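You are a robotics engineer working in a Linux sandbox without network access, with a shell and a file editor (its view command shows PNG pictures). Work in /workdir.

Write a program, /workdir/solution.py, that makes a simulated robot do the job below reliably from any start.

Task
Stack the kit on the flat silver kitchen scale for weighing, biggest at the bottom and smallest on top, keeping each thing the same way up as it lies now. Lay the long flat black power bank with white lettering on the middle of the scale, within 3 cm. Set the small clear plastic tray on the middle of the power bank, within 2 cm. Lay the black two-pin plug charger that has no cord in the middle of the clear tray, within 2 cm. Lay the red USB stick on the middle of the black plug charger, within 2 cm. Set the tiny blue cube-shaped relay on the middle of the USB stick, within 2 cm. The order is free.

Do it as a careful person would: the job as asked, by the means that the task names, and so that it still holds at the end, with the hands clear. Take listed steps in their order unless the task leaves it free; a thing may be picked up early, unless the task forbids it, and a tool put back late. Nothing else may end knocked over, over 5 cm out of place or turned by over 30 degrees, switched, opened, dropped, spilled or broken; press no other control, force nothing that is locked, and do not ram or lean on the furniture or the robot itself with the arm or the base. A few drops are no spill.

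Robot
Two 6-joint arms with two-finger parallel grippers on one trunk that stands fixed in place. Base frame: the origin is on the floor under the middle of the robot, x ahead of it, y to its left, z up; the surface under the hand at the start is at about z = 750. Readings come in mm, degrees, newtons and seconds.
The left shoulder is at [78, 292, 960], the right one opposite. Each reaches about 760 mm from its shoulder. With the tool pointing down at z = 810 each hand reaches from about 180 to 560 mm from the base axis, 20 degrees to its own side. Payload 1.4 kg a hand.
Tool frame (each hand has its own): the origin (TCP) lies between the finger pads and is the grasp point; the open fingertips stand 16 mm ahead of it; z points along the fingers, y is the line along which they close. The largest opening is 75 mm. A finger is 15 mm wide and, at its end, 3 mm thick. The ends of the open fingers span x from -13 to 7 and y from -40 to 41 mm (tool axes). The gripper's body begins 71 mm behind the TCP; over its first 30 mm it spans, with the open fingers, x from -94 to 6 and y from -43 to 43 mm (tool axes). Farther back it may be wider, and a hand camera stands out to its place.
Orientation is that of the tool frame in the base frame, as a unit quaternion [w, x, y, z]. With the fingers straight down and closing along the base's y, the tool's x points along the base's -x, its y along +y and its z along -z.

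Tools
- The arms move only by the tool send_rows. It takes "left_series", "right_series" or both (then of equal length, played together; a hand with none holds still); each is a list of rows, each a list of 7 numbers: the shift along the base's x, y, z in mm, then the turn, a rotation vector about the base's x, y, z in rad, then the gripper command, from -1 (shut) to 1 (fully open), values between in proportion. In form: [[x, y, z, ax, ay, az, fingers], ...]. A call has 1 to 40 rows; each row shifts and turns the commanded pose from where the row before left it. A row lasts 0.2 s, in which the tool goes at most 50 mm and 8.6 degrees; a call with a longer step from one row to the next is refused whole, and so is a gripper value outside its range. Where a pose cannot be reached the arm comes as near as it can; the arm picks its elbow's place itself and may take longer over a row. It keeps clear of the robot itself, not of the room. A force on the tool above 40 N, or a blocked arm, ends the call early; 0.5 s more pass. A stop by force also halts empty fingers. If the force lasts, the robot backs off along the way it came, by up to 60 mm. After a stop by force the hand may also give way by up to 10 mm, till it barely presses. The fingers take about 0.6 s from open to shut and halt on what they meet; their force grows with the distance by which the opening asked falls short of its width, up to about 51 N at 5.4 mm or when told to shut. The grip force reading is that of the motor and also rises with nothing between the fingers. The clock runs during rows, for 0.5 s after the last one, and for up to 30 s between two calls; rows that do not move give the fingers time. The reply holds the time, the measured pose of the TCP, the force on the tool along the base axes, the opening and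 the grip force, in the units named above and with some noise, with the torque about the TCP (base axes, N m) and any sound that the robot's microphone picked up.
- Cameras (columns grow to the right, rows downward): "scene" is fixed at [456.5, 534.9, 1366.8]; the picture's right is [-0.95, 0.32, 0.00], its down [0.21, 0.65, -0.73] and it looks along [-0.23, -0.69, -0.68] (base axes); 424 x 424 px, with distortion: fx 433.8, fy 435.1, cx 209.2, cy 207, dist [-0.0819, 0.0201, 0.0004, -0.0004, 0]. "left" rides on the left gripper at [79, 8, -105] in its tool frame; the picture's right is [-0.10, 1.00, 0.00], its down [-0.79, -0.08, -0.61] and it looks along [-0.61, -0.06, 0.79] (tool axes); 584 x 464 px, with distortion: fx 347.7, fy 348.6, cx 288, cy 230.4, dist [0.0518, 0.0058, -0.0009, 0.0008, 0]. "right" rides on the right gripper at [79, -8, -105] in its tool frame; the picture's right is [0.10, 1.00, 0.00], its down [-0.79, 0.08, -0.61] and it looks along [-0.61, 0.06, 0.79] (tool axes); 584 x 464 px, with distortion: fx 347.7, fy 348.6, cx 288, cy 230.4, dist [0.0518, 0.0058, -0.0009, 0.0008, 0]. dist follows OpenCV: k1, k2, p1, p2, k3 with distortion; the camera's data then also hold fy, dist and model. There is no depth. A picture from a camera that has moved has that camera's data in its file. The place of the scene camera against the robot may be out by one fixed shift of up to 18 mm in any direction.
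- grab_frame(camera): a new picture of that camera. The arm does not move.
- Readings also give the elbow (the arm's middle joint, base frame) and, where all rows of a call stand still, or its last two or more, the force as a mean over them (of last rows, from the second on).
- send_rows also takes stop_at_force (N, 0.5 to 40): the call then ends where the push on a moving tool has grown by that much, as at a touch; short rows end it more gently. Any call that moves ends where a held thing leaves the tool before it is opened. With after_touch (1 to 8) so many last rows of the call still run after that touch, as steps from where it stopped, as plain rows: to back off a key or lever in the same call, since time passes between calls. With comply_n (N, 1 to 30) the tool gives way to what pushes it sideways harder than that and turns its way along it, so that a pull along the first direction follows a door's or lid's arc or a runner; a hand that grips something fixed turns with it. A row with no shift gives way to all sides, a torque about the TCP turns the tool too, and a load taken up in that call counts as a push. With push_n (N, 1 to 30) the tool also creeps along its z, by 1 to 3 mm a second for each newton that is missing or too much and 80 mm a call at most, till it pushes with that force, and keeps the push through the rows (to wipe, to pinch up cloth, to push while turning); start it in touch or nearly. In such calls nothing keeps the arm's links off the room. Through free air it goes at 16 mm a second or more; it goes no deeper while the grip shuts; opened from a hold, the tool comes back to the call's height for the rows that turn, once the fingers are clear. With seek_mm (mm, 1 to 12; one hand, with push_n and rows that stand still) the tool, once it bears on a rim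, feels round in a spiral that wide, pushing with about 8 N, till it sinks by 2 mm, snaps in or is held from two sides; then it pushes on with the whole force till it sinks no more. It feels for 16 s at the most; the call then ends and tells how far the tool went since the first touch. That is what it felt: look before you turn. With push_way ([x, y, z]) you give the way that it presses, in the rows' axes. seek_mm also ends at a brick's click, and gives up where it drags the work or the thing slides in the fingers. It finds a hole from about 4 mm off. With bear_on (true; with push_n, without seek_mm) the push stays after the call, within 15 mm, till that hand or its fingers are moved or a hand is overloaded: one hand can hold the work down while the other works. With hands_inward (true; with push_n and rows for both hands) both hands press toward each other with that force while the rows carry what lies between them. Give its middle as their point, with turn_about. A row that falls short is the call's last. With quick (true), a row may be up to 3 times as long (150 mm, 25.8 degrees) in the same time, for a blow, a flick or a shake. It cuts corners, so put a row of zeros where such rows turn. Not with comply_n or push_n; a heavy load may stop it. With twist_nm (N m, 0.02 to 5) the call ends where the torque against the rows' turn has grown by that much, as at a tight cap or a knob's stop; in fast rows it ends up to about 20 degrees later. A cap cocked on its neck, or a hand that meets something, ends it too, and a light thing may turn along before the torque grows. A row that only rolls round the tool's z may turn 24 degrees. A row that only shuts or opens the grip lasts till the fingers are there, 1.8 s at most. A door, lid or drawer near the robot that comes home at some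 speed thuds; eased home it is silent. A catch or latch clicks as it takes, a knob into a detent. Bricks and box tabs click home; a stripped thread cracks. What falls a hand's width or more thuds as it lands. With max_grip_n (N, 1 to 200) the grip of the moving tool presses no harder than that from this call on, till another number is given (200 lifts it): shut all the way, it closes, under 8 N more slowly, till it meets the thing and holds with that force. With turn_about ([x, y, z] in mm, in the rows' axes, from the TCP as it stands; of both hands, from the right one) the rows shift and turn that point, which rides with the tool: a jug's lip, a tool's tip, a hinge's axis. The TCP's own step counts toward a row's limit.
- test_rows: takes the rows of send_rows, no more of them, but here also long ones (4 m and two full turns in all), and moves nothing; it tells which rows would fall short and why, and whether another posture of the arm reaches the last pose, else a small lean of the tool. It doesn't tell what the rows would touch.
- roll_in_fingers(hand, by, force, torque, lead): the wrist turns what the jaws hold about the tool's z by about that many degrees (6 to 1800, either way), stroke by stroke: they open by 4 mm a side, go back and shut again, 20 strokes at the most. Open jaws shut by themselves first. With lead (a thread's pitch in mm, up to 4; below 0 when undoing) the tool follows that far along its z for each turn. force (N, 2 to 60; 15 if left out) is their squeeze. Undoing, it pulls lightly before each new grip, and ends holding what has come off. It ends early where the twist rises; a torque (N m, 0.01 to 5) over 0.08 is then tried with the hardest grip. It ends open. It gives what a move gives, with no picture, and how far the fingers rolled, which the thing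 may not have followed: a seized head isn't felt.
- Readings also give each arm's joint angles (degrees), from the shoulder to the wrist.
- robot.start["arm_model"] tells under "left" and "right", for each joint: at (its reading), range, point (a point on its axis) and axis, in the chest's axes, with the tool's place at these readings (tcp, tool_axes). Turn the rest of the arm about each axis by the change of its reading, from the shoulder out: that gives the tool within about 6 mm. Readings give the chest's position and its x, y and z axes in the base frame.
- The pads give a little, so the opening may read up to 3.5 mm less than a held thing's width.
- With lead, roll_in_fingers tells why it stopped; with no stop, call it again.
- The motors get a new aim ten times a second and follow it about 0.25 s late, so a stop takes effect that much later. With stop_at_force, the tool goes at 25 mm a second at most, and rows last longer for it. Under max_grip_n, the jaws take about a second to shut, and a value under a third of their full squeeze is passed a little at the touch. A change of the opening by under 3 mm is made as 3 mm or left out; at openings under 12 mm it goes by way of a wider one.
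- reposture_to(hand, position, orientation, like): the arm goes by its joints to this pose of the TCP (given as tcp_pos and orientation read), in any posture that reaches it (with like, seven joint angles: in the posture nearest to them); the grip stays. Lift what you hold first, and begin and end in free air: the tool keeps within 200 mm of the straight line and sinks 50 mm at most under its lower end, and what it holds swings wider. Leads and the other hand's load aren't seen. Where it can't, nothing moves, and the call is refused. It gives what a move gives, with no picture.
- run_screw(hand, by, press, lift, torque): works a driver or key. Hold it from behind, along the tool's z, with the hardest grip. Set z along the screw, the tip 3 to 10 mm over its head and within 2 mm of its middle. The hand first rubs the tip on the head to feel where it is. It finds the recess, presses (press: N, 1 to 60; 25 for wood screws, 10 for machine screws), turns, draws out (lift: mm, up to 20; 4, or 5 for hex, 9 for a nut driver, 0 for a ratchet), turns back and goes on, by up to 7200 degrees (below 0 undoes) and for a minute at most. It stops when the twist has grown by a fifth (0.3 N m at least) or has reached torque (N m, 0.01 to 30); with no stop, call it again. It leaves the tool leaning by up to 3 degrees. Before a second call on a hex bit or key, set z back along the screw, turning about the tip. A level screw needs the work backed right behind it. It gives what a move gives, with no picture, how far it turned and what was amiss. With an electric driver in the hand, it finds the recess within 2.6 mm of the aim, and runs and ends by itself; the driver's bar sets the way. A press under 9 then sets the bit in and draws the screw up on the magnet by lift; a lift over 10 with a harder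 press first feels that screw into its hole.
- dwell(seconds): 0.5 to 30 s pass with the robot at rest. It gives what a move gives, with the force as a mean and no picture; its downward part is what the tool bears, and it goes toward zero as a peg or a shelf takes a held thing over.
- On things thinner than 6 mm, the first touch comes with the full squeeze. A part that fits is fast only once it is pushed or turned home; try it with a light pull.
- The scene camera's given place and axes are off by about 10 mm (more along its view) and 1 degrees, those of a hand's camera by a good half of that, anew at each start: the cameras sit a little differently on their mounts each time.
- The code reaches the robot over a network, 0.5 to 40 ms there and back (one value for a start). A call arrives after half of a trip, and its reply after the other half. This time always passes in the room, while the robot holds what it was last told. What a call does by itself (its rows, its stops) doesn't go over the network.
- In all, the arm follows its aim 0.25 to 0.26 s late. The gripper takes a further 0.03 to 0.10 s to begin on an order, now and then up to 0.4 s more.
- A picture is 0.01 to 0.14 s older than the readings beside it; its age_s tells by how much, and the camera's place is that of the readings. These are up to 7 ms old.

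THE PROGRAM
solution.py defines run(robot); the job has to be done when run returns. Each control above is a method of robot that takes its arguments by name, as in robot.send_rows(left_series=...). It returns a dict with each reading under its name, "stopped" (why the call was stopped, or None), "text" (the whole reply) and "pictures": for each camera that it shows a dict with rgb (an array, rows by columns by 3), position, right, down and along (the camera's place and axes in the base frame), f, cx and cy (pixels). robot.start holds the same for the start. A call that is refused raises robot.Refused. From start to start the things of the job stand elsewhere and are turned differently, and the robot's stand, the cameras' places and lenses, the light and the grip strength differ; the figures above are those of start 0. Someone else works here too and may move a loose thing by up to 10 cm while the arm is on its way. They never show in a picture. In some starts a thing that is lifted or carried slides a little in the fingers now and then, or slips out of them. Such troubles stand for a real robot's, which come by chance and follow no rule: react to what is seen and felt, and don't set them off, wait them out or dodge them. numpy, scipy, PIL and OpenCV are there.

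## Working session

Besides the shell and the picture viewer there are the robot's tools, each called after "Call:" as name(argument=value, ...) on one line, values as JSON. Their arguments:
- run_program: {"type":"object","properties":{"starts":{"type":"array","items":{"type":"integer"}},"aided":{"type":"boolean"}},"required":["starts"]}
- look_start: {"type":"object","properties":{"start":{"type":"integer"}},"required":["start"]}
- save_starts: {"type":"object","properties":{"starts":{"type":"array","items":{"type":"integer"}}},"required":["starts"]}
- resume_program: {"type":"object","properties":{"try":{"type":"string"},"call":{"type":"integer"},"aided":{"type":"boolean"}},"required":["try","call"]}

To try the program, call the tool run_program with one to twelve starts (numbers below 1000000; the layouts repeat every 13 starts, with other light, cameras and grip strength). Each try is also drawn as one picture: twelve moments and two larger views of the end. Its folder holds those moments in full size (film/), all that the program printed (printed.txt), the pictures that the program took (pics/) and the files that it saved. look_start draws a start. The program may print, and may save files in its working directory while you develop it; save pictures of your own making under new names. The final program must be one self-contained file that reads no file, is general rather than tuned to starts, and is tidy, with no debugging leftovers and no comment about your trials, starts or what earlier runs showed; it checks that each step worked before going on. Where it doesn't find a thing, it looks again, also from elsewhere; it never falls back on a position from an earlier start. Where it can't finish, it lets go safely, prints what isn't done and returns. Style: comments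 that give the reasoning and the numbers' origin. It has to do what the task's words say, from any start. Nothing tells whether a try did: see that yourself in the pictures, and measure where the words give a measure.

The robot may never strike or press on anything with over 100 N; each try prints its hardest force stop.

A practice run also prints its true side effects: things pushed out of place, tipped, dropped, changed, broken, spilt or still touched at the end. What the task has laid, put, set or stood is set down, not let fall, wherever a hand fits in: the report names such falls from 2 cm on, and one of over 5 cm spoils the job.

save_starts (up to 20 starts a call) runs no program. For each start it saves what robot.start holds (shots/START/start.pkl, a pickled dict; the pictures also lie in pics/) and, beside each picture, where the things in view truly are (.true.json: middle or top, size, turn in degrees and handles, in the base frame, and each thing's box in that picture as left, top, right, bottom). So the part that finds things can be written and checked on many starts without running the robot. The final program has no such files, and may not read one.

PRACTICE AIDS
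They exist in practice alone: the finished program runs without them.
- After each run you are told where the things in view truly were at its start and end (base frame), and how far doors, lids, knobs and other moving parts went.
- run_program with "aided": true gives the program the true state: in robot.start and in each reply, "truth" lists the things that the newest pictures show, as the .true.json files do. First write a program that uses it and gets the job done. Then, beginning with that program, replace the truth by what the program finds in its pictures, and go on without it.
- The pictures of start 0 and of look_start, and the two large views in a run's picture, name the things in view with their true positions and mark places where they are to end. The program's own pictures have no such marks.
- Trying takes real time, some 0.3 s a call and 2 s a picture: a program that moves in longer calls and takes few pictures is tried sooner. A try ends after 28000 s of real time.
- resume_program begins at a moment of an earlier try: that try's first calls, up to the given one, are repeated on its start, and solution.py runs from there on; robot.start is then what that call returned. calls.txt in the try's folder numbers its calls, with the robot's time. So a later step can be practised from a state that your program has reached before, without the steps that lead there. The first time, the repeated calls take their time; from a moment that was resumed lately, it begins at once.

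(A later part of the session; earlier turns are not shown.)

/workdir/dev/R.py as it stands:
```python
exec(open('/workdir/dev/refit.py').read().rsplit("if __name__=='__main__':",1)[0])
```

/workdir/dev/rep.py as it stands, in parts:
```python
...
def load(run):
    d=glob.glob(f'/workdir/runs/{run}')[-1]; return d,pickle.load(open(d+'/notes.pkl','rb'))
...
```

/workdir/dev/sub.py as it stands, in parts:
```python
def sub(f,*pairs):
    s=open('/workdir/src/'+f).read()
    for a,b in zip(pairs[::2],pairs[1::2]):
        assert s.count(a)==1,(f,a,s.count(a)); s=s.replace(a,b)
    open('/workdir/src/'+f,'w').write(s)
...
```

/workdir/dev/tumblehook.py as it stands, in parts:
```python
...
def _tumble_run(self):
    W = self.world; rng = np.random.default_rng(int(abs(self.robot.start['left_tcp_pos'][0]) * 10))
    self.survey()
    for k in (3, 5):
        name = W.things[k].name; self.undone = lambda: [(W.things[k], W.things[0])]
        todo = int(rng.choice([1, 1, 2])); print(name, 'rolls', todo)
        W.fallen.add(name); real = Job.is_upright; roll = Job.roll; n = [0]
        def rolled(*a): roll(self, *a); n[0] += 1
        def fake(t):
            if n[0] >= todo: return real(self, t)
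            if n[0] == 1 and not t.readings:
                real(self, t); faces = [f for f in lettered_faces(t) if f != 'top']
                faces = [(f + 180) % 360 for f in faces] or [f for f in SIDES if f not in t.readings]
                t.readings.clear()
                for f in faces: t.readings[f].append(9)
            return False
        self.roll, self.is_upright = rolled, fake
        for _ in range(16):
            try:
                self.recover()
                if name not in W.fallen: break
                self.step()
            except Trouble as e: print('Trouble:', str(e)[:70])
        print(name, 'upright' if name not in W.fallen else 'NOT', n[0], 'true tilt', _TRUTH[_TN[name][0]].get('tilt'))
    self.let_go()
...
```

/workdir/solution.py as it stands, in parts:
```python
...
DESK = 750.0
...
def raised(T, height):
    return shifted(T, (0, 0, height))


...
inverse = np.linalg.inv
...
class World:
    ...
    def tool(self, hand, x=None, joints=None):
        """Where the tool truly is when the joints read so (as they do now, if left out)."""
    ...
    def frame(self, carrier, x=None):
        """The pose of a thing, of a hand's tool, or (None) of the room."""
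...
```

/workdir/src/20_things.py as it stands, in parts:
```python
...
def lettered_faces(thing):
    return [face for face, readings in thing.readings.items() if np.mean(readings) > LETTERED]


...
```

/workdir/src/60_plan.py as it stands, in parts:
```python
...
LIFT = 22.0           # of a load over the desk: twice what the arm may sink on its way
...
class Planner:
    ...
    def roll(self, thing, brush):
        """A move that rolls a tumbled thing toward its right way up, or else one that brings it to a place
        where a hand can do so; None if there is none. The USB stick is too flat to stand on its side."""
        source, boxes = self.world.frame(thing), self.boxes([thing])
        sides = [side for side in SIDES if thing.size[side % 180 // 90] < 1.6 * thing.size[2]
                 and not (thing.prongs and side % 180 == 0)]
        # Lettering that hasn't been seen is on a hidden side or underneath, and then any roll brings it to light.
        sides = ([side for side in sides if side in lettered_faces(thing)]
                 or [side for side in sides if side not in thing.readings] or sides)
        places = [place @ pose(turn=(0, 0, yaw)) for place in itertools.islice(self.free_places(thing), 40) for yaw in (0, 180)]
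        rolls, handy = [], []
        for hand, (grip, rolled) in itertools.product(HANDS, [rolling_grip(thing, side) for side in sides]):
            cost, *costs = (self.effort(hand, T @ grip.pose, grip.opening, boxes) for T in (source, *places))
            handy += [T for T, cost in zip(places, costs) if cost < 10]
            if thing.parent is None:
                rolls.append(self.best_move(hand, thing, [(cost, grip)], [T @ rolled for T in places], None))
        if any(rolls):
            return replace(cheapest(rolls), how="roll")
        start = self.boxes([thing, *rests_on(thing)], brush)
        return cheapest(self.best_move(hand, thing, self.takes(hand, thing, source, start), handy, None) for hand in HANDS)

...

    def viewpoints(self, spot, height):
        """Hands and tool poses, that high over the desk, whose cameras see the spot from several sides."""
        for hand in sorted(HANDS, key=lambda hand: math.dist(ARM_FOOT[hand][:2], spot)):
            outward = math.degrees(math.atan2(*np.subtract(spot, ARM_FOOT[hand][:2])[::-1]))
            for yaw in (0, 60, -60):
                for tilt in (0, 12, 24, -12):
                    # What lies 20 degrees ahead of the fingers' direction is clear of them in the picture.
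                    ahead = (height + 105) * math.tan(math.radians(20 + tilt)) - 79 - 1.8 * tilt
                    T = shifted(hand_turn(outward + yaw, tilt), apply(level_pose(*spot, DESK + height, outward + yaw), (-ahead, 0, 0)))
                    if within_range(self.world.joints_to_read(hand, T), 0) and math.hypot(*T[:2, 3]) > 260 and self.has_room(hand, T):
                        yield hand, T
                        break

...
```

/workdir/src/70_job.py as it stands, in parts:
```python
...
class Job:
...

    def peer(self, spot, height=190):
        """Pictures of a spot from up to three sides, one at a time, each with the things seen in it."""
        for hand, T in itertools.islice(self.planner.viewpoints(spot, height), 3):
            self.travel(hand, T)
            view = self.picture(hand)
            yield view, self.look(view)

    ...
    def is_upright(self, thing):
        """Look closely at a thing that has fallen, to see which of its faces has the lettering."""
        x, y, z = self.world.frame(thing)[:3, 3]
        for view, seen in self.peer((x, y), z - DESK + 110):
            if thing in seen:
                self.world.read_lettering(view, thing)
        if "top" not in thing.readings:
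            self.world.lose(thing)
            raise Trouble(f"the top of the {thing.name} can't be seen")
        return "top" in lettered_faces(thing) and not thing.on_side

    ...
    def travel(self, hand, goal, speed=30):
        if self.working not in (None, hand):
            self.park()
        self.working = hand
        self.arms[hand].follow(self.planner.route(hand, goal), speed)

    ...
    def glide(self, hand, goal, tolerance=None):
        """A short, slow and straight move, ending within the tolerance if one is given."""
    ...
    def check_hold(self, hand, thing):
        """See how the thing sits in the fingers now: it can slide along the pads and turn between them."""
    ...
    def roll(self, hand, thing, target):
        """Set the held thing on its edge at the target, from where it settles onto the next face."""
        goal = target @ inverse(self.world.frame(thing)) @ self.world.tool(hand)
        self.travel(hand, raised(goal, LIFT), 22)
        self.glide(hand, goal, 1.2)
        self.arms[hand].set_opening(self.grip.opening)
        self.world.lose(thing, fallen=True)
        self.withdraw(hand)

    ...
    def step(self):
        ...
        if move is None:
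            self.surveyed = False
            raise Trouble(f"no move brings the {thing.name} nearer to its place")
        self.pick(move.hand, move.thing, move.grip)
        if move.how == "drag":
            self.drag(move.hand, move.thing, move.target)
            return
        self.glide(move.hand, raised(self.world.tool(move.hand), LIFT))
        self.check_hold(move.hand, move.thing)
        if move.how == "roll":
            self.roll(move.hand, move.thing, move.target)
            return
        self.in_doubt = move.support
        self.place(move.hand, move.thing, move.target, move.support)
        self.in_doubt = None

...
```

Call:
run_program(starts=[0,1,5,7,10,11], aided=true)

```text
start 0: the program ran to its end; ended at 972 s after 517 calls; force stops 0; side effects: none; picture: runs/021_start0/film.png
truly, at the start (base frame, mm): power bank middle [430.0, -40.0, 758.0], turned -90.0 degrees; kitchen scale middle [430.0, -220.0, 759.0], turned -90.0 degrees; small clear tray middle [490.0, 100.0, 762.0], turned -90.0 degrees; plug charger middle [370.0, 80.0, 762.0], turned -90.0 degrees; usb stick middle [350.0, 190.0, 754.0], turned -90.0 degrees; relay middle [460.0, 210.0, 758.0], turned -90.0 degrees; kitchen scale tare button middle [344.0, -275.0, 769.0], slid to -0.0 (shut 0.0, open 2.0); wide clear box lid middle [425.0, 481.0, 928.0], turned -89.0 degrees; wide clear box middle [425.0, 481.0, 850.0], turned -89.0 degrees; keypad double zero key middle [594.0, 252.0, 770.0], slid to -0.0 (shut 0.0, open 3.0); pliers middle [600.0, 125.0, 758.0], turned -76.0 degrees; keypad dot key middle [594.0, 271.0, 770.0], slid to -0.0 (shut 0.0, open 3.0); circuit board middle [605.0, -545.0, 762.0], turned -86.0 degrees; steel dish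 middle [632.0, -420.0, 766.0], turned -90.0 degrees; keypad zero key middle [594.0, 300.0, 770.0], slid to -0.0 (shut 0.0, open 3.0); keypad ok key middle [613.0, 253.0, 770.0], slid to -0.0 (shut 0.0, open 3.0)
truly, at the end (base frame, mm): power bank middle [430.0, -40.0, 758.0], turned -90.0 degrees; kitchen scale middle [430.0, -220.0, 759.0], turned -90.0 degrees; small clear tray middle [490.0, 100.0, 762.0], turned -90.0 degrees; plug charger middle [368.0, 53.0, 762.0], turned 134.0 degrees; usb stick middle [350.0, 190.0, 754.0], turned -90.0 degrees; relay middle [412.0, 134.0, 758.0], turned -2.0 degrees; wide clear box lid middle [425.0, 481.0, 928.0], turned -89.0 degrees; kitchen scale tare button middle [344.0, -275.0, 769.0], slid to -0.0 (shut 0.0, open 2.0)
truly, parts that move: kitchen scale tare button slides from 0 (shut) to 2 (open) mm: -0 at the start, -0 to -0 on the way, -0 at the end; keypad double zero key slides from 0 (shut) to 3 (open) mm: -0 at the start, -0 to -0 on the way, -0 at the end; keypad dot key slides from 0 (shut) to 3 (open) mm: -0 at the start, -0 to -0 on the way, -0 at the end; keypad zero key slides from 0 (shut) to 3 (open) mm: -0 at the start, -0 to -0 on the way, -0 at the end; keypad ok key slides from 0 (shut) to 3 (open) mm: -0 at the start, -0 to -0 on the way, -0 at the end; charger switch turns from 0 (shut) to 40 (open) degrees: -0 at the start, -0 to -0 on the way, -0 at the end; keypad three key slides from 0 (shut) to 3 (open) mm: -0 at the start, -0 to -0 on the way, -0 at the end; keypad two key slides from 0 (shut) to 3 (open) mm: -0 at the start, -0 to -0 on the way, -0 at the end
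plug charger rolls 1
plug charger upright 2 true tilt 0
relay rolls 2
relay upright 4 true tilt 0

start 1: the program ran to its end; ended at 912 s after 454 calls; force stops 0; side effects: none; picture: runs/021_start1/film.png
truly, at the start (base frame, mm): power bank middle [380.0, 60.0, 758.0], turned -90.0 degrees; kitchen scale middle [380.0, -120.0, 759.0], turned -90.0 degrees; small clear tray middle [440.0, 200.0, 762.0], turned -90.0 degrees; plug charger middle [320.0, 180.0, 762.0], turned -90.0 degrees; usb stick middle [300.0, 290.0, 754.0], turned -90.0 degrees; relay middle [410.0, 310.0, 758.0], turned -90.0 degrees; kitchen scale tare button middle [294.0, -175.0, 769.0], slid to -0.0 (shut 0.0, open 2.0); wide clear box lid middle [375.0, 581.0, 928.0], turned -89.0 degrees; keypad double zero key middle [544.0, 352.0, 770.0], slid to -0.0 (shut 0.0, open 3.0); keypad dot key middle [544.0, 371.0, 770.0], slid to -0.0 (shut 0.0, open 3.0); keypad zero key middle [544.0, 400.0, 770.0], slid to -0.0 (shut 0.0, open 3.0); keypad ok key middle [563.0, 353.0, 770.0], slid to -0.0 (shut 0.0, open 3.0); wide clear box middle [375.0, 581.0, 850.0], turned -89.0 degrees; keypad three key middle [563.0, 372.0, 770.0], slid to -0.0 (shut 0.0, open 3.0); keypad two key middle [563.0, 391.0, 770.0], slid to -0.0 (shut 0.0, open 3.0); pliers middle [550.0, 225.0, 758.0], turned -76.0 degrees
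truly, at the end (base frame, mm): power bank middle [382.0, 58.0, 758.0], turned -90.0 degrees; kitchen scale middle [380.0, -120.0, 759.0], turned -90.0 degrees; small clear tray middle [440.0, 200.0, 762.0], turned -90.0 degrees; plug charger middle [356.0, 160.0, 762.0], turned -2.0 degrees; usb stick middle [300.0, 290.0, 754.0], turned -90.0 degrees; relay middle [495.0, 128.0, 758.0], turned -142.0 degrees; kitchen scale tare button middle [294.0, -175.0, 769.0], slid to -0.0 (shut 0.0, open 2.0); wide clear box middle [375.0, 581.0, 850.0], turned -89.0 degrees; keypad double zero key middle [544.0, 352.0, 770.0], slid to -0.0 (shut 0.0, open 3.0); circuit board middle [555.0, -445.0, 762.0], turned -86.0 degrees; pliers middle [550.0, 225.0, 758.0], turned -76.0 degrees
truly, parts that move: kitchen scale tare button slides from 0 (shut) to 2 (open) mm: -0 at the start, -0 to -0 on the way, -0 at the end; keypad double zero key slides from 0 (shut) to 3 (open) mm: -0 at the start, -0 to -0 on the way, -0 at the end; keypad dot key slides from 0 (shut) to 3 (open) mm: -0 at the start, -0 to -0 on the way, -0 at the end; keypad zero key slides from 0 (shut) to 3 (open) mm: -0 at the start, -0 to -0 on the way, -0 at the end; keypad ok key slides from 0 (shut) to 3 (open) mm: -0 at the start, -0 to -0 on the way, -0 at the end; keypad three key slides from 0 (shut) to 3 (open) mm: -0 at the start, -0 to -0 on the way, -0 at the end; keypad two key slides from 0 (shut) to 3 (open) mm: -0 at the start, -0 to -0 on the way, -0 at the end; charger switch turns from 0 (shut) to 40 (open) degrees: -0 at the start, -0 to -0 on the way, -0 at the end
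plug charger rolls 1
Trouble: the plug charger is not where it was
Trouble: the left arm stopped: stopped in row 4 (left hand): the held thing lef
plug charger upright 4 true tilt 0
relay rolls 2
relay upright 2 true tilt 0

start 5: the program ran to its end; ended at 681 s after 324 calls; force stops 0; side effects: none; picture: runs/021_start5/film.png
truly, at the start (base frame, mm): power bank middle [420.0, 21.0, 758.0], turned -90.0 degrees; kitchen scale middle [445.0, -193.0, 759.0], turned 126.0 degrees; small clear tray middle [563.0, 93.0, 762.0], turned -90.0 degrees; plug charger middle [437.0, 204.0, 762.0], turned -90.0 degrees; usb stick middle [352.0, 234.0, 754.0], turned -90.0 degrees; relay middle [540.0, 286.0, 758.0], turned 152.0 degrees; wide clear box lid middle [475.0, 531.0, 928.0], turned -89.0 degrees; wide clear box middle [475.0, 531.0, 850.0], turned -89.0 degrees; circuit board middle [655.0, -495.0, 762.0], turned -86.0 degrees; keypad double zero key middle [644.0, 302.0, 770.0], slid to -0.0 (shut 0.0, open 3.0); keypad dot key middle [644.0, 321.0, 770.0], slid to -0.0 (shut 0.0, open 3.0); keypad zero key middle [644.0, 350.0, 770.0], slid to -0.0 (shut 0.0, open 3.0); forward arrow key middle [643.0, 383.0, 770.0], slid to -0.0 (shut 0.0, open 3.0); keypad ok key middle [663.0, 303.0, 770.0], slid to -0.0 (shut 0.0, open 3.0); steel dish middle [682.0, -370.0, 766.0], turned -90.0 degrees; keypad three key middle [663.0, 322.0, 770.0], slid to -0.0 (shut 0.0, open 3.0)
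truly, at the end (base frame, mm): power bank middle [420.0, 21.0, 758.0], turned -90.0 degrees; kitchen scale middle [445.0, -193.0, 759.0], turned 126.0 degrees; small clear tray middle [563.0, 93.0, 762.0], turned -90.0 degrees; plug charger middle [384.0, 122.0, 762.0], turned -179.0 degrees; usb stick middle [352.0, 234.0, 754.0], turned -90.0 degrees; relay middle [450.0, 123.0, 758.0], turned 90.0 degrees; wide clear box lid middle [475.0, 531.0, 928.0], turned -89.0 degrees; wide clear box middle [475.0, 531.0, 850.0], turned -89.0 degrees
truly, parts that move: keypad double zero key slides from 0 (shut) to 3 (open) mm: -0 at the start, -0 to -0 on the way, -0 at the end; keypad dot key slides from 0 (shut) to 3 (open) mm: -0 at the start, -0 to -0 on the way, -0 at the end; keypad zero key slides from 0 (shut) to 3 (open) mm: -0 at the start, -0 to -0 on the way, -0 at the end; forward arrow key slides from 0 (shut) to 3 (open) mm: -0 at the start, -0 to -0 on the way, -0 at the end; keypad ok key slides from 0 (shut) to 3 (open) mm: -0 at the start, -0 to -0 on the way, -0 at the end; keypad three key slides from 0 (shut) to 3 (open) mm: -0 at the start, -0 to -0 on the way, -0 at the end; kitchen scale tare button slides from 0 (shut) to 2 (open) mm: -0 at the start, -0 to -0 on the way, -0 at the end; charger switch turns from 0 (shut) to 40 (open) degrees: -0 at the start, -0 to -0 on the way, -0 at the end
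plug charger rolls 1
plug charger upright 2 true tilt 0
relay rolls 1
Trouble: the relay is not where it was
Trouble: the relay lies otherwise than was planned for
relay upright 3 true tilt 0

start 7: the program ran to its end; ended at 1035 s after 508 calls; force stops 0; side effects: none; picture: runs/021_start7/film.png
truly, at the start (base frame, mm): power bank middle [379.0, 63.0, 758.0], turned -90.0 degrees; kitchen scale middle [414.0, -127.0, 759.0], turned 108.0 degrees; small clear tray middle [477.0, 183.0, 762.0], turned -90.0 degrees; plug charger middle [355.0, 175.0, 762.0], turned -90.0 degrees; usb stick middle [304.0, 256.0, 754.0], turned -90.0 degrees; relay middle [514.0, 378.0, 758.0], turned 24.0 degrees; circuit board middle [605.0, -445.0, 762.0], turned -86.0 degrees; steel dish middle [632.0, -320.0, 766.0], turned -90.0 degrees; wide clear box lid middle [425.0, 581.0, 928.0], turned -89.0 degrees; charger switch middle [660.0, -222.0, 774.0], turned to -0.0 degrees (shut 0.0, open 40.0); cell charger middle [625.0, -185.0, 764.0], turned -95.0 degrees; wide clear box middle [425.0, 581.0, 850.0], turned -89.0 degrees; circuit board middle [715.0, -425.0, 762.0], turned -103.0 degrees; solder reel middle [685.0, -525.0, 773.0], turned -90.0 degrees; solder reel stand middle [710.0, -525.0, 775.0], turned -83.0 degrees; iron rest middle [659.0, -620.0, 778.0], turned -90.0 degrees
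truly, at the end (base frame, mm): power bank middle [379.0, 63.0, 758.0], turned -90.0 degrees; kitchen scale middle [414.0, -127.0, 759.0], turned 108.0 degrees; small clear tray middle [454.0, 189.0, 762.0], turned -102.0 degrees; plug charger middle [351.0, 187.0, 762.0], turned -91.0 degrees; usb stick middle [304.0, 256.0, 754.0], turned -90.0 degrees; relay middle [531.0, 49.0, 758.0], turned -88.0 degrees; wide clear box lid middle [425.0, 581.0, 928.0], turned -89.0 degrees; wide clear box middle [425.0, 581.0, 850.0], turned -89.0 degrees
truly, parts that move: charger switch turns from 0 (shut) to 40 (open) degrees: -0 at the start, -0 to -0 on the way, -0 at the end; kitchen scale tare button slides from 0 (shut) to 2 (open) mm: -0 at the start, -0 to -0 on the way, -0 at the end; keypad double zero key slides from 0 (shut) to 3 (open) mm: -0 at the start, -0 to -0 on the way, -0 at the end; keypad dot key slides from 0 (shut) to 3 (open) mm: -0 at the start, -0 to -0 on the way, -0 at the end; keypad ok key slides from 0 (shut) to 3 (open) mm: -0 at the start, -0 to -0 on the way, -0 at the end; keypad zero key slides from 0 (shut) to 3 (open) mm: -0 at the start, -0 to -0 on the way, -0 at the end; forward arrow key slides from 0 (shut) to 3 (open) mm: -0 at the start, -0 to -0 on the way, -0 at the end; down arrow key slides from 0 (shut) to 3 (open) mm: -0 at the start, -0 to -0 on the way, -0 at the end
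plug charger rolls 1
plug charger upright 4 true tilt 0
relay rolls 1
relay upright 2 true tilt 0

start 10: the program ran to its end; ended at 497 s after 221 calls; force stops 0; side effects: none; picture: runs/021_start10/film.png
truly, at the start (base frame, mm): power bank middle [370.0, 25.0, 758.0], turned -90.0 degrees; kitchen scale middle [424.0, -223.0, 759.0], turned 95.0 degrees; small clear tray middle [512.0, 192.0, 762.0], turned -90.0 degrees; plug charger middle [320.0, 239.0, 762.0], turned -90.0 degrees; usb stick middle [293.0, 163.0, 754.0], turned -90.0 degrees; relay middle [426.0, 247.0, 758.0], turned -33.0 degrees; keypad double zero key middle [594.0, 352.0, 770.0], slid to -0.0 (shut 0.0, open 3.0); wide clear box lid middle [425.0, 581.0, 928.0], turned -89.0 degrees; keypad dot key middle [594.0, 371.0, 770.0], slid to -0.0 (shut 0.0, open 3.0); pliers middle [600.0, 225.0, 758.0], turned -76.0 degrees; keypad ok key middle [613.0, 353.0, 770.0], slid to -0.0 (shut 0.0, open 3.0); keypad three key middle [613.0, 372.0, 770.0], slid to -0.0 (shut 0.0, open 3.0); wide clear box middle [424.0, 581.0, 850.0], turned -89.0 degrees; keypad equals key middle [632.0, 353.0, 770.0], slid to -0.0 (shut 0.0, open 3.0); keypad six key middle [632.0, 372.0, 770.0], slid to -0.0 (shut 0.0, open 3.0); keypad plus key middle [651.0, 353.0, 770.0], slid to -0.0 (shut 0.0, open 3.0)
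truly, at the end (base frame, mm): power bank middle [369.0, 26.0, 758.0], turned -90.0 degrees; kitchen scale middle [424.0, -223.0, 759.0], turned 95.0 degrees; small clear tray middle [512.0, 192.0, 762.0], turned -90.0 degrees; plug charger middle [439.0, 122.0, 762.0], turned -1.0 degrees; usb stick middle [293.0, 163.0, 754.0], turned -90.0 degrees; relay middle [381.0, -69.0, 758.0], turned 135.0 degrees; wide clear box lid middle [425.0, 581.0, 928.0], turned -89.0 degrees; wide clear box middle [424.0, 581.0, 850.0], turned -89.0 degrees
truly, parts that move: keypad double zero key slides from 0 (shut) to 3 (open) mm: -0 at the start, -0 to -0 on the way, -0 at the end; keypad dot key slides from 0 (shut) to 3 (open) mm: -0 at the start, -0 to -0 on the way, -0 at the end; keypad ok key slides from 0 (shut) to 3 (open) mm: -0 at the start, -0 to -0 on the way, -0 at the end; keypad three key slides from 0 (shut) to 3 (open) mm: -0 at the start, -0 to -0 on the way, -0 at the end; keypad equals key slides from 0 (shut) to 3 (open) mm: -0 at the start, -0 to -0 on the way, -0 at the end; keypad six key slides from 0 (shut) to 3 (open) mm: -0 at the start, -0 to -0 on the way, -0 at the end; keypad plus key slides from 0 (shut) to 3 (open) mm: -0 at the start, -0 to -0 on the way, -0 at the end; kitchen scale tare button slides from 0 (shut) to 2 (open) mm: -0 at the start, -0 to -0 on the way, -0 at the end
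plug charger rolls 1
plug charger upright 2 true tilt 0
relay rolls 1
relay upright 2 true tilt 0

start 11: the program ran to its end; ended at 910 s after 478 calls; force stops 0; side effects: none; picture: runs/021_start11/film.png
truly, at the start (base frame, mm): power bank middle [468.0, -4.0, 758.0], turned -90.0 degrees; kitchen scale middle [379.0, -262.0, 759.0], turned 173.0 degrees; small clear tray middle [465.0, 191.0, 762.0], turned -90.0 degrees; plug charger middle [403.0, 101.0, 762.0], turned -90.0 degrees; usb stick middle [293.0, 299.0, 754.0], turned -90.0 degrees; relay middle [373.0, 303.0, 758.0], turned -65.0 degrees; circuit board middle [605.0, -495.0, 762.0], turned -86.0 degrees; steel dish middle [632.0, -370.0, 766.0], turned -90.0 degrees; kitchen scale tare button middle [335.0, -170.0, 769.0], slid to -0.0 (shut 0.0, open 2.0); wide clear box lid middle [425.0, 531.0, 928.0], turned -89.0 degrees; cell charger middle [625.0, -235.0, 764.0], turned -95.0 degrees; charger switch middle [660.0, -272.0, 774.0], turned to -0.0 degrees (shut 0.0, open 40.0); wide clear box middle [425.0, 531.0, 850.0], turned -89.0 degrees; keypad double zero key middle [594.0, 302.0, 770.0], slid to -0.0 (shut 0.0, open 3.0); pliers middle [600.0, 175.0, 758.0], turned -76.0 degrees; keypad dot key middle [594.0, 321.0, 770.0], slid to -0.0 (shut 0.0, open 3.0)
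truly, at the end (base frame, mm): power bank middle [468.0, -4.0, 758.0], turned -90.0 degrees; kitchen scale middle [379.0, -262.0, 759.0], turned 173.0 degrees; small clear tray middle [465.0, 191.0, 762.0], turned -90.0 degrees; plug charger middle [375.0, 91.0, 762.0], turned -45.0 degrees; usb stick middle [293.0, 299.0, 754.0], turned -90.0 degrees; relay middle [337.0, -12.0, 758.0], turned -133.0 degrees; wide clear box lid middle [425.0, 531.0, 928.0], turned -89.0 degrees; wide clear box middle [425.0, 531.0, 850.0], turned -89.0 degrees; kitchen scale tare button middle [335.0, -170.0, 769.0], slid to -0.0 (shut 0.0, open 2.0)
truly, parts that move: kitchen scale tare button slides from 0 (shut) to 2 (open) mm: -0 at the start, -0 to -0 on the way, -0 at the end; charger switch turns from 0 (shut) to 40 (open) degrees: -0 at the start, -0 to -0 on the way, -0 at the end; keypad double zero key slides from 0 (shut) to 3 (open) mm: -0 at the start, -0 to -0 on the way, -0 at the end; keypad dot key slides from 0 (shut) to 3 (open) mm: -0 at the start, -0 to -0 on the way, -0 at the end; keypad ok key slides from 0 (shut) to 3 (open) mm: -0 at the start, -0 to -0 on the way, -0 at the end; keypad zero key slides from 0 (shut) to 3 (open) mm: -0 at the start, -0 to -0 on the way, -0 at the end; keypad three key slides from 0 (shut) to 3 (open) mm: -0 at the start, -0 to -0 on the way, -0 at the end; keypad two key slides from 0 (shut) to 3 (open) mm: -0 at the start, -0 to -0 on the way, -0 at the end
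plug charger rolls 2
Trouble: the left arm stopped: stopped in row 6 (left hand): the held thing lef
Trouble: the left arm stopped: stopped in row 6 (left hand): the held thing lef
plug charger NOT 4 true tilt 0
relay rolls 1
relay upright 2 true tilt 0
```

```bash
cd /workdir && export OMP_NUM_THREADS=1 && cat > dev/brief.py <<'E'
exec(open('/workdir/dev/R.py').read())
for run in sys.argv[1].split(','):
    d,N=load(run); line='== '+run; lo,hi=map(int,sys.argv[2:4]) if len(sys.argv)>2 else (25,9999)
    for n in N:
        if not lo<=n['call']<=hi: continue
        k=n['kind']
        if k=='fit' and n['truth']: tr=n['truth']
        if k=='plan': line+='\n%d %s %s %s t%d ->%s(%d,%d) '%(n['call'],n['thing'][:2],n['hand'][0],n.get('how',''),n['tilt'],(n['on'] or '')[:2],*n['target'][:2,3])
        elif k=='adopt': line+='adopt%d-%s%s '%(n['call'],n['thing'][:2],('-side' if n.get('side') else '') if n['ok'] else '-NO')
        elif k=='upright': line+='UP%d?%s%s(true %s) %s '%(n['call'],n['ok'],'-side'*n['side'],(tr[n['thing']] or {}).get('tilt'),' '.join('%s:%s'%(a,'/'.join('%.1f'%x for x in b)) for a,b in n['readings'].items()))
        elif k=='trouble': line+='TROUBLE(%d %s) '%(n['call'],n['text'][:60])
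        elif k=='open' and n['asked']==0: line+='w%.1f '%n['width']
    print(line)
E
python dev/brief.py 021_start7,021_start1,021_start5; python - <<'E'
import pickle
L=pickle.load(open('/workdir/runs/021_start7/log.pkl','rb')); last=None
for i,(n,k,o) in enumerate(L):
    for t in o.get('truth') or []:
        if t['name']=='small clear tray' and (t['centre'],t['yaw'])!=last: last=(t['centre'],t['yaw']); print(i,n,last)
E
```

```text
== 021_start7w42.2 
52 pl l roll t42 ->(370,170) w41.8 adopt77-pl-side UP83?False-side(true 90) top:6.0/1.6/1.6 
83 pl r roll t42 ->(362,200) w42.2 adopt117-pl UP123?False(true 180) top:1.2/1.7/1.5 
123 pl l carry t0 ->(370,160) w42.2 UP159?False(true 180) top:1.2/1.7/1.5/1.2/1.6/1.5 
159 pl l roll t42 ->(370,170) w42.2 adopt189-pl-side UP195?False-side(true 90) top:10.3/1.4/1.6 270:2.1 
195 pl r roll t42 ->(362,200) w42.2 adopt232-pl UP238?True(true 0) top:11.2/14.6/12.7 
238 re l roll t42 ->(510,45) w15.0 adopt273-re adopt279-re UP279?False(true 90) top:2.1 180:7.0 
279 re l drag t18 ->(509,122) w15.3 adopt306-re adopt310-re UP310?False(true 90) top:0.9 0:6.9 
310 re l drag t12 ->(508,50) w15.3 adopt344-re adopt346-re UP346?False(true 90) top:1.3 180:8.6 
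346 re l drag t18 ->(508,121) w15.3 adopt366-re adopt370-re UP370?False(true 90) top:1.2 0:7.4 
370 re l drag t12 ->(508,46) w15.3 adopt397-re adopt399-re UP399?False(true 90) top:1.4 180:9.4 
399 re l drag t18 ->(508,116) w15.3 adopt422-re adopt424-re UP424?False(true 90) top:1.1 0:7.1 
424 re l drag t12 ->(543,171) w15.0 adopt448-re adopt453-re UP453?False(true 90) top:1.0 180:6.7 
453 re l roll t42 ->(530,45) adopt470-cl-NO w15.3 adopt500-cl adopt500-re UP507?True(true 0) top:9.2/12.0/20.8 270:1.4/1.8 180:1.3 
== 021_start1w42.3 
51 pl l roll t42 ->(350,150) w42.0 adopt79-pl-side UP85?False-side(true 90) top:7.8/0.9/0.9 
85 pl r roll t42 ->(362,160) adopt96-pl-NO TROUBLE(96 the plug charger is not where it was) adopt104-pl-side UP110?False-side(true 90) top:5.4/1.0/1.1 
110 pl r roll t42 ->(362,180) w42.3 adopt151-pl UP157?False(true 180) top:0.7/0.9/1.0 
157 pl l carry t0 ->(350,140) w42.3 UP191?False(true 180) top:0.7/0.9/1.0/0.7/0.9/1.1 
191 pl l roll t42 ->(350,150) w42.0 adopt213-pl UP219?False(true 180) top:0.6/1.1/1.0 
219 pl r roll t42 ->(337,152) w42.0 adopt258-pl-side UP264?False-side(true 90) top:14.8/2.7/2.8 
264 pl l roll t42 ->(350,147) w42.3 adopt286-pl UP292?True(true 0) top:9.8/15.4/14.1 
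292 re l carry t0 ->(510,160) w15.4 
326 re l roll t42 ->(506,136) w14.8 adopt356-re adopt358-re adopt360-re adopt363-re-NO UP363?False(true 90) top:0.1 
363 re l carry t0 ->(510,160) w15.1 
415 re l roll t42 ->(506,136) w15.1 adopt446-re adopt453-po UP453?True(true 0) top:19.1/20.4/23.4 
== 021_start5w42.0 adopt47-pl-side UP53?False-side(true 90) top:4.2/2.3/2.0 
53 pl l roll t42 ->(390,107) w42.3 adopt88-pl UP94?True(true 0) top:6.9/10.8/10.9 
94 re l roll t42 ->(470,104) adopt100-re-NO TROUBLE(100 the relay is not where it was) adopt107-re 
107 re l drag t42 ->(531,316) w21.1 
133 re l roll t42 ->(470,104) w18.2 adopt167-re UP173?False(true 90) top:1.5/1.8/1.8 270:2.9 
173 re l carry t6 ->(450,100) w15.1 UP208?False(true 90) top:1.5/1.8/1.8/1.4/1.5/2.3 270:2.9/2.7 
208 re l roll t42 ->(470,105) w15.1 adopt241-re adopt243-re adopt245-re adopt247-re UP247?False(true 90) top:1.6 0:1.4 
247 re l carry t0 ->(370,-60) adopt255-cl-NO w15.0 UP280?False(true 90) top:1.6/1.4/1.5/1.7 0:1.4 180:1.1 
280 re l roll t42 ->(470,104) adopt283-re TROUBLE(283 the relay lies otherwise than was planned for) adopt286-re adopt288-re UP290?False(true 90) top:1.1/0.9 0:2.0 
290 re l roll t42 ->(450,105) w15.3 adopt315-cl adopt317-re UP323?True(true 0) top:18.2/22.1/18.8 180:2.2 
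0 start ([477.0, 183.0, 762.0], -90.0)
484 send_rows ([489.0, 183.0, 776.0], -96.0)
485 send_rows ([487.0, 183.0, 776.0], -97.0)
486 send_rows ([487.0, 183.0, 776.0], -98.0)
493 send_rows ([486.0, 182.0, 775.0], -102.0)
494 send_rows ([454.0, 189.0, 762.0], -102.0)
```

```bash
cd /workdir && export OMP_NUM_THREADS=1 && python dev/rep.py 021_start7 452 500; python - <<'E'
exec(open('/workdir/dev/R.py').read())
d,N=load('021_start7'); L=pickle.load(open(d+'/log.pkl','rb'))
print([i for i,(n,k,o) in enumerate(L) if n=='grab_frame' and 452<i<502])
for n in N:
    if n['kind']=='fit' and 460<n['call']<490: T=n['after']['tools']['left']; print(n['call'],T[:3,3].round(),T[:3,2].round(2),n['after']['frames']['clear tray'][:3,3].round())
E
```

```text
== 021_start7[453 re3/9] adopt-re UP?False {'top': [1.0], 180: [6.699999809265137]} 
453 PLAN re lroll t42 l0 ->(530,45) [455 re7/9] w29.2 s8:1.5 [466 cl5/7 re7/9] s2:0.7 [470 cl4/5 re9/9] adopt-cl-NO s8:1.1 w15.3 || MOVED-re [481 cl5/5 re9/4] s8:1.5 w29.2 w75.1 [497 ] [500 cl0/9] adopt-cl [500 re9/9] adopt-re 
[453, 455, 466, 470, 481, 497, 500]
466 [540. 194. 788.] [ 0.06 -0.67 -0.74] [476. 189. 750.]
470 [542. 176. 773.] [ 0.07 -0.67 -0.74] [476. 189. 750.]
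481 [541. 174. 788.] [ 0.06 -0.67 -0.74] [476. 189. 750.]
```

```bash
cd /workdir && export OMP_NUM_THREADS=1 && python dev/rep.py p 021_start7 "[455,470,481]" "cols=3,w=480"; python - <<'E'
import pickle
L=pickle.load(open('/workdir/runs/021_start7/log.pkl','rb'))
for i in range(478,497):
    n,k,o=L[i]; print(i,n,o.get('left_tcp_pos'),o.get('left_grip_width'),[(t['centre'],t.get('tilt')) for t in o.get('truth',[]) if t['name'] in('small clear tray',)], len(k.get('left_series',[])))
E
```

```text
478 send_rows [540.9, 168.6, 768.9] 29.2 [([477.0, 183.0, 762.0], 0)] 3
479 send_rows [540.8, 168.2, 768.7] 15.3 [([477.0, 183.0, 762.0], 0)] 3
480 send_rows [539.9, 168.6, 786.9] 15.3 [([477.0, 183.0, 762.0], 0)] 6
481 grab_frame None None [([477.0, 183.0, 762.0], 0)] 0
482 send_rows [533.7, 63.5, 806.7] 15.3 [([477.0, 183.0, 762.0], 0)] 40
483 send_rows [531.3, 58.9, 800.3] 15.3 [([477.0, 183.0, 762.0], 0)] 4
484 send_rows [537.7, 58.3, 770.2] 15.3 [([489.0, 183.0, 776.0], 83)] 7
485 send_rows [534.3, 56.8, 769.4] 15.3 [([487.0, 183.0, 776.0], 82)] 3
486 send_rows [535.0, 57.0, 768.3] 15.3 [([487.0, 183.0, 776.0], 84)] 3
487 send_rows [534.9, 56.8, 768.4] 15.3 [([487.0, 183.0, 776.0], 84)] 3
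488 send_rows [535.0, 57.1, 768.3] 15.3 [([487.0, 183.0, 776.0], 84)] 3
489 send_rows [534.8, 57.0, 768.4] 15.3 [([487.0, 183.0, 776.0], 84)] 3
490 send_rows [534.8, 57.0, 768.3] 15.3 [([487.0, 183.0, 776.0], 84)] 3
491 send_rows [534.8, 57.1, 768.2] 15.3 [([487.0, 183.0, 776.0], 84)] 3
492 send_rows [533.9, 57.3, 768.2] 15.3 [([487.0, 183.0, 776.0], 84)] 3
493 send_rows [535.1, 57.5, 768.3] 29.2 [([486.0, 182.0, 775.0], 90)] 3
494 send_rows [531.3, 113.5, 836.2] 29.2 [([454.0, 189.0, 762.0], 0)] 14
495 send_rows [531.0, 113.9, 837.9] 75.1 [([454.0, 189.0, 762.0], 0)] 3
496 send_rows [455.6, 81.8, 936.6] 75.1 [([454.0, 189.0, 762.0], 0)] 24
```

View /workdir/view/s.png

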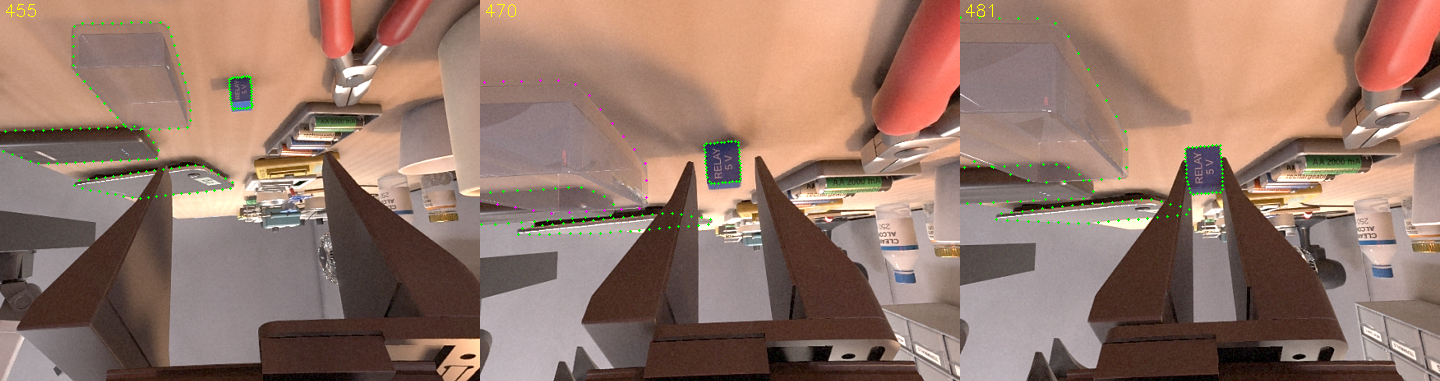

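```bash
cd /workdir && export OMP_NUM_THREADS=1 && cat > /tmp/e4.py <<'E'
exec(open('/workdir/dev/sub.py').read())
sub('70_job.py', '''        goal = target @ inverse(self.world.frame(thing)) @ self.world.tool(hand)
        self.travel(hand, raised(goal, LIFT), 22)
        self.glide(hand, goal, 1.2)
''', '''        self.travel(hand, raised(target @ self.grip.pose, LIFT), 22)
        self.glide(hand, target @ self.grip.pose, 1.5)
''', '''        self.check_hold(move.hand, move.thing)
        if move.how == "roll":
            self.roll(move.hand, move.thing, move.target)
            return
''', '''        if move.how == "roll":
            self.roll(move.hand, move.thing, move.target)
            return
        self.check_hold(move.hand, move.thing)
''', 'def peer(self, spot, height=190):', 'def peer(self, spot, height=190, tilts=(0, 12, 24, -12)):', 'viewpoints(spot, height), 3)', 'viewpoints(spot, height, tilts), 3)',
'self.peer((x, y), z - DESK + 110):', 'self.peer((x, y), z - DESK + 85, (18, 6, 30, -6)):     # aslant, to see top and sides')
sub('60_plan.py', 'def viewpoints(self, spot, height):', 'def viewpoints(self, spot, height, tilts):', 'for tilt in (0, 12, 24, -12):', 'for tilt in tilts:', 'if cost < 10]', 'if cost < 15]')
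sub('20_things.py', 'np.mean(readings)', 'np.median(readings)')
E
python /tmp/e4.py && ./build.sh && cat dev/tumblehook.py >> solution.py && sed -i 's/for _ in range(16)/for _ in range(24)/' solution.py dev/tumblehook.py && python -c "import solution"; wc -l /tmp/nl2.txt; grep -v " ok " /tmp/nl2.txt | cut -c1-260
```

```text
1854 solution.py
279 /tmp/nl2.txt
204 no move brings the relay nearer to its place at [587. 374.] y-89 9s ki(455,-135,-99) po(490,54,0) cl(533,163,-90) pl(354,106,-90) US(422,283,-90) re(587,373,-89) sh[50.  0.] US:r t6 l0 o0 y44 e59
260 loop at [591. 228.] y-90 74s ki(529,-68,164) po(485,122,0) cl(590,228,-90) pl(504,237,-90) US(426,330,-90) re(536,364,-34) sh[100. 100.] pl:l t6 l0 o0 y0 e87
319 no move brings the relay nearer to its place at [641. 295.] y-168 11s ki(515,-297,-63) po(496,-100,0) cl(553,71,-90) pl(448,7,-90) US(409,309,-90) re(640,294,-168) sh[100. -50.] US:r t6 l0 o0 y45 e58
```

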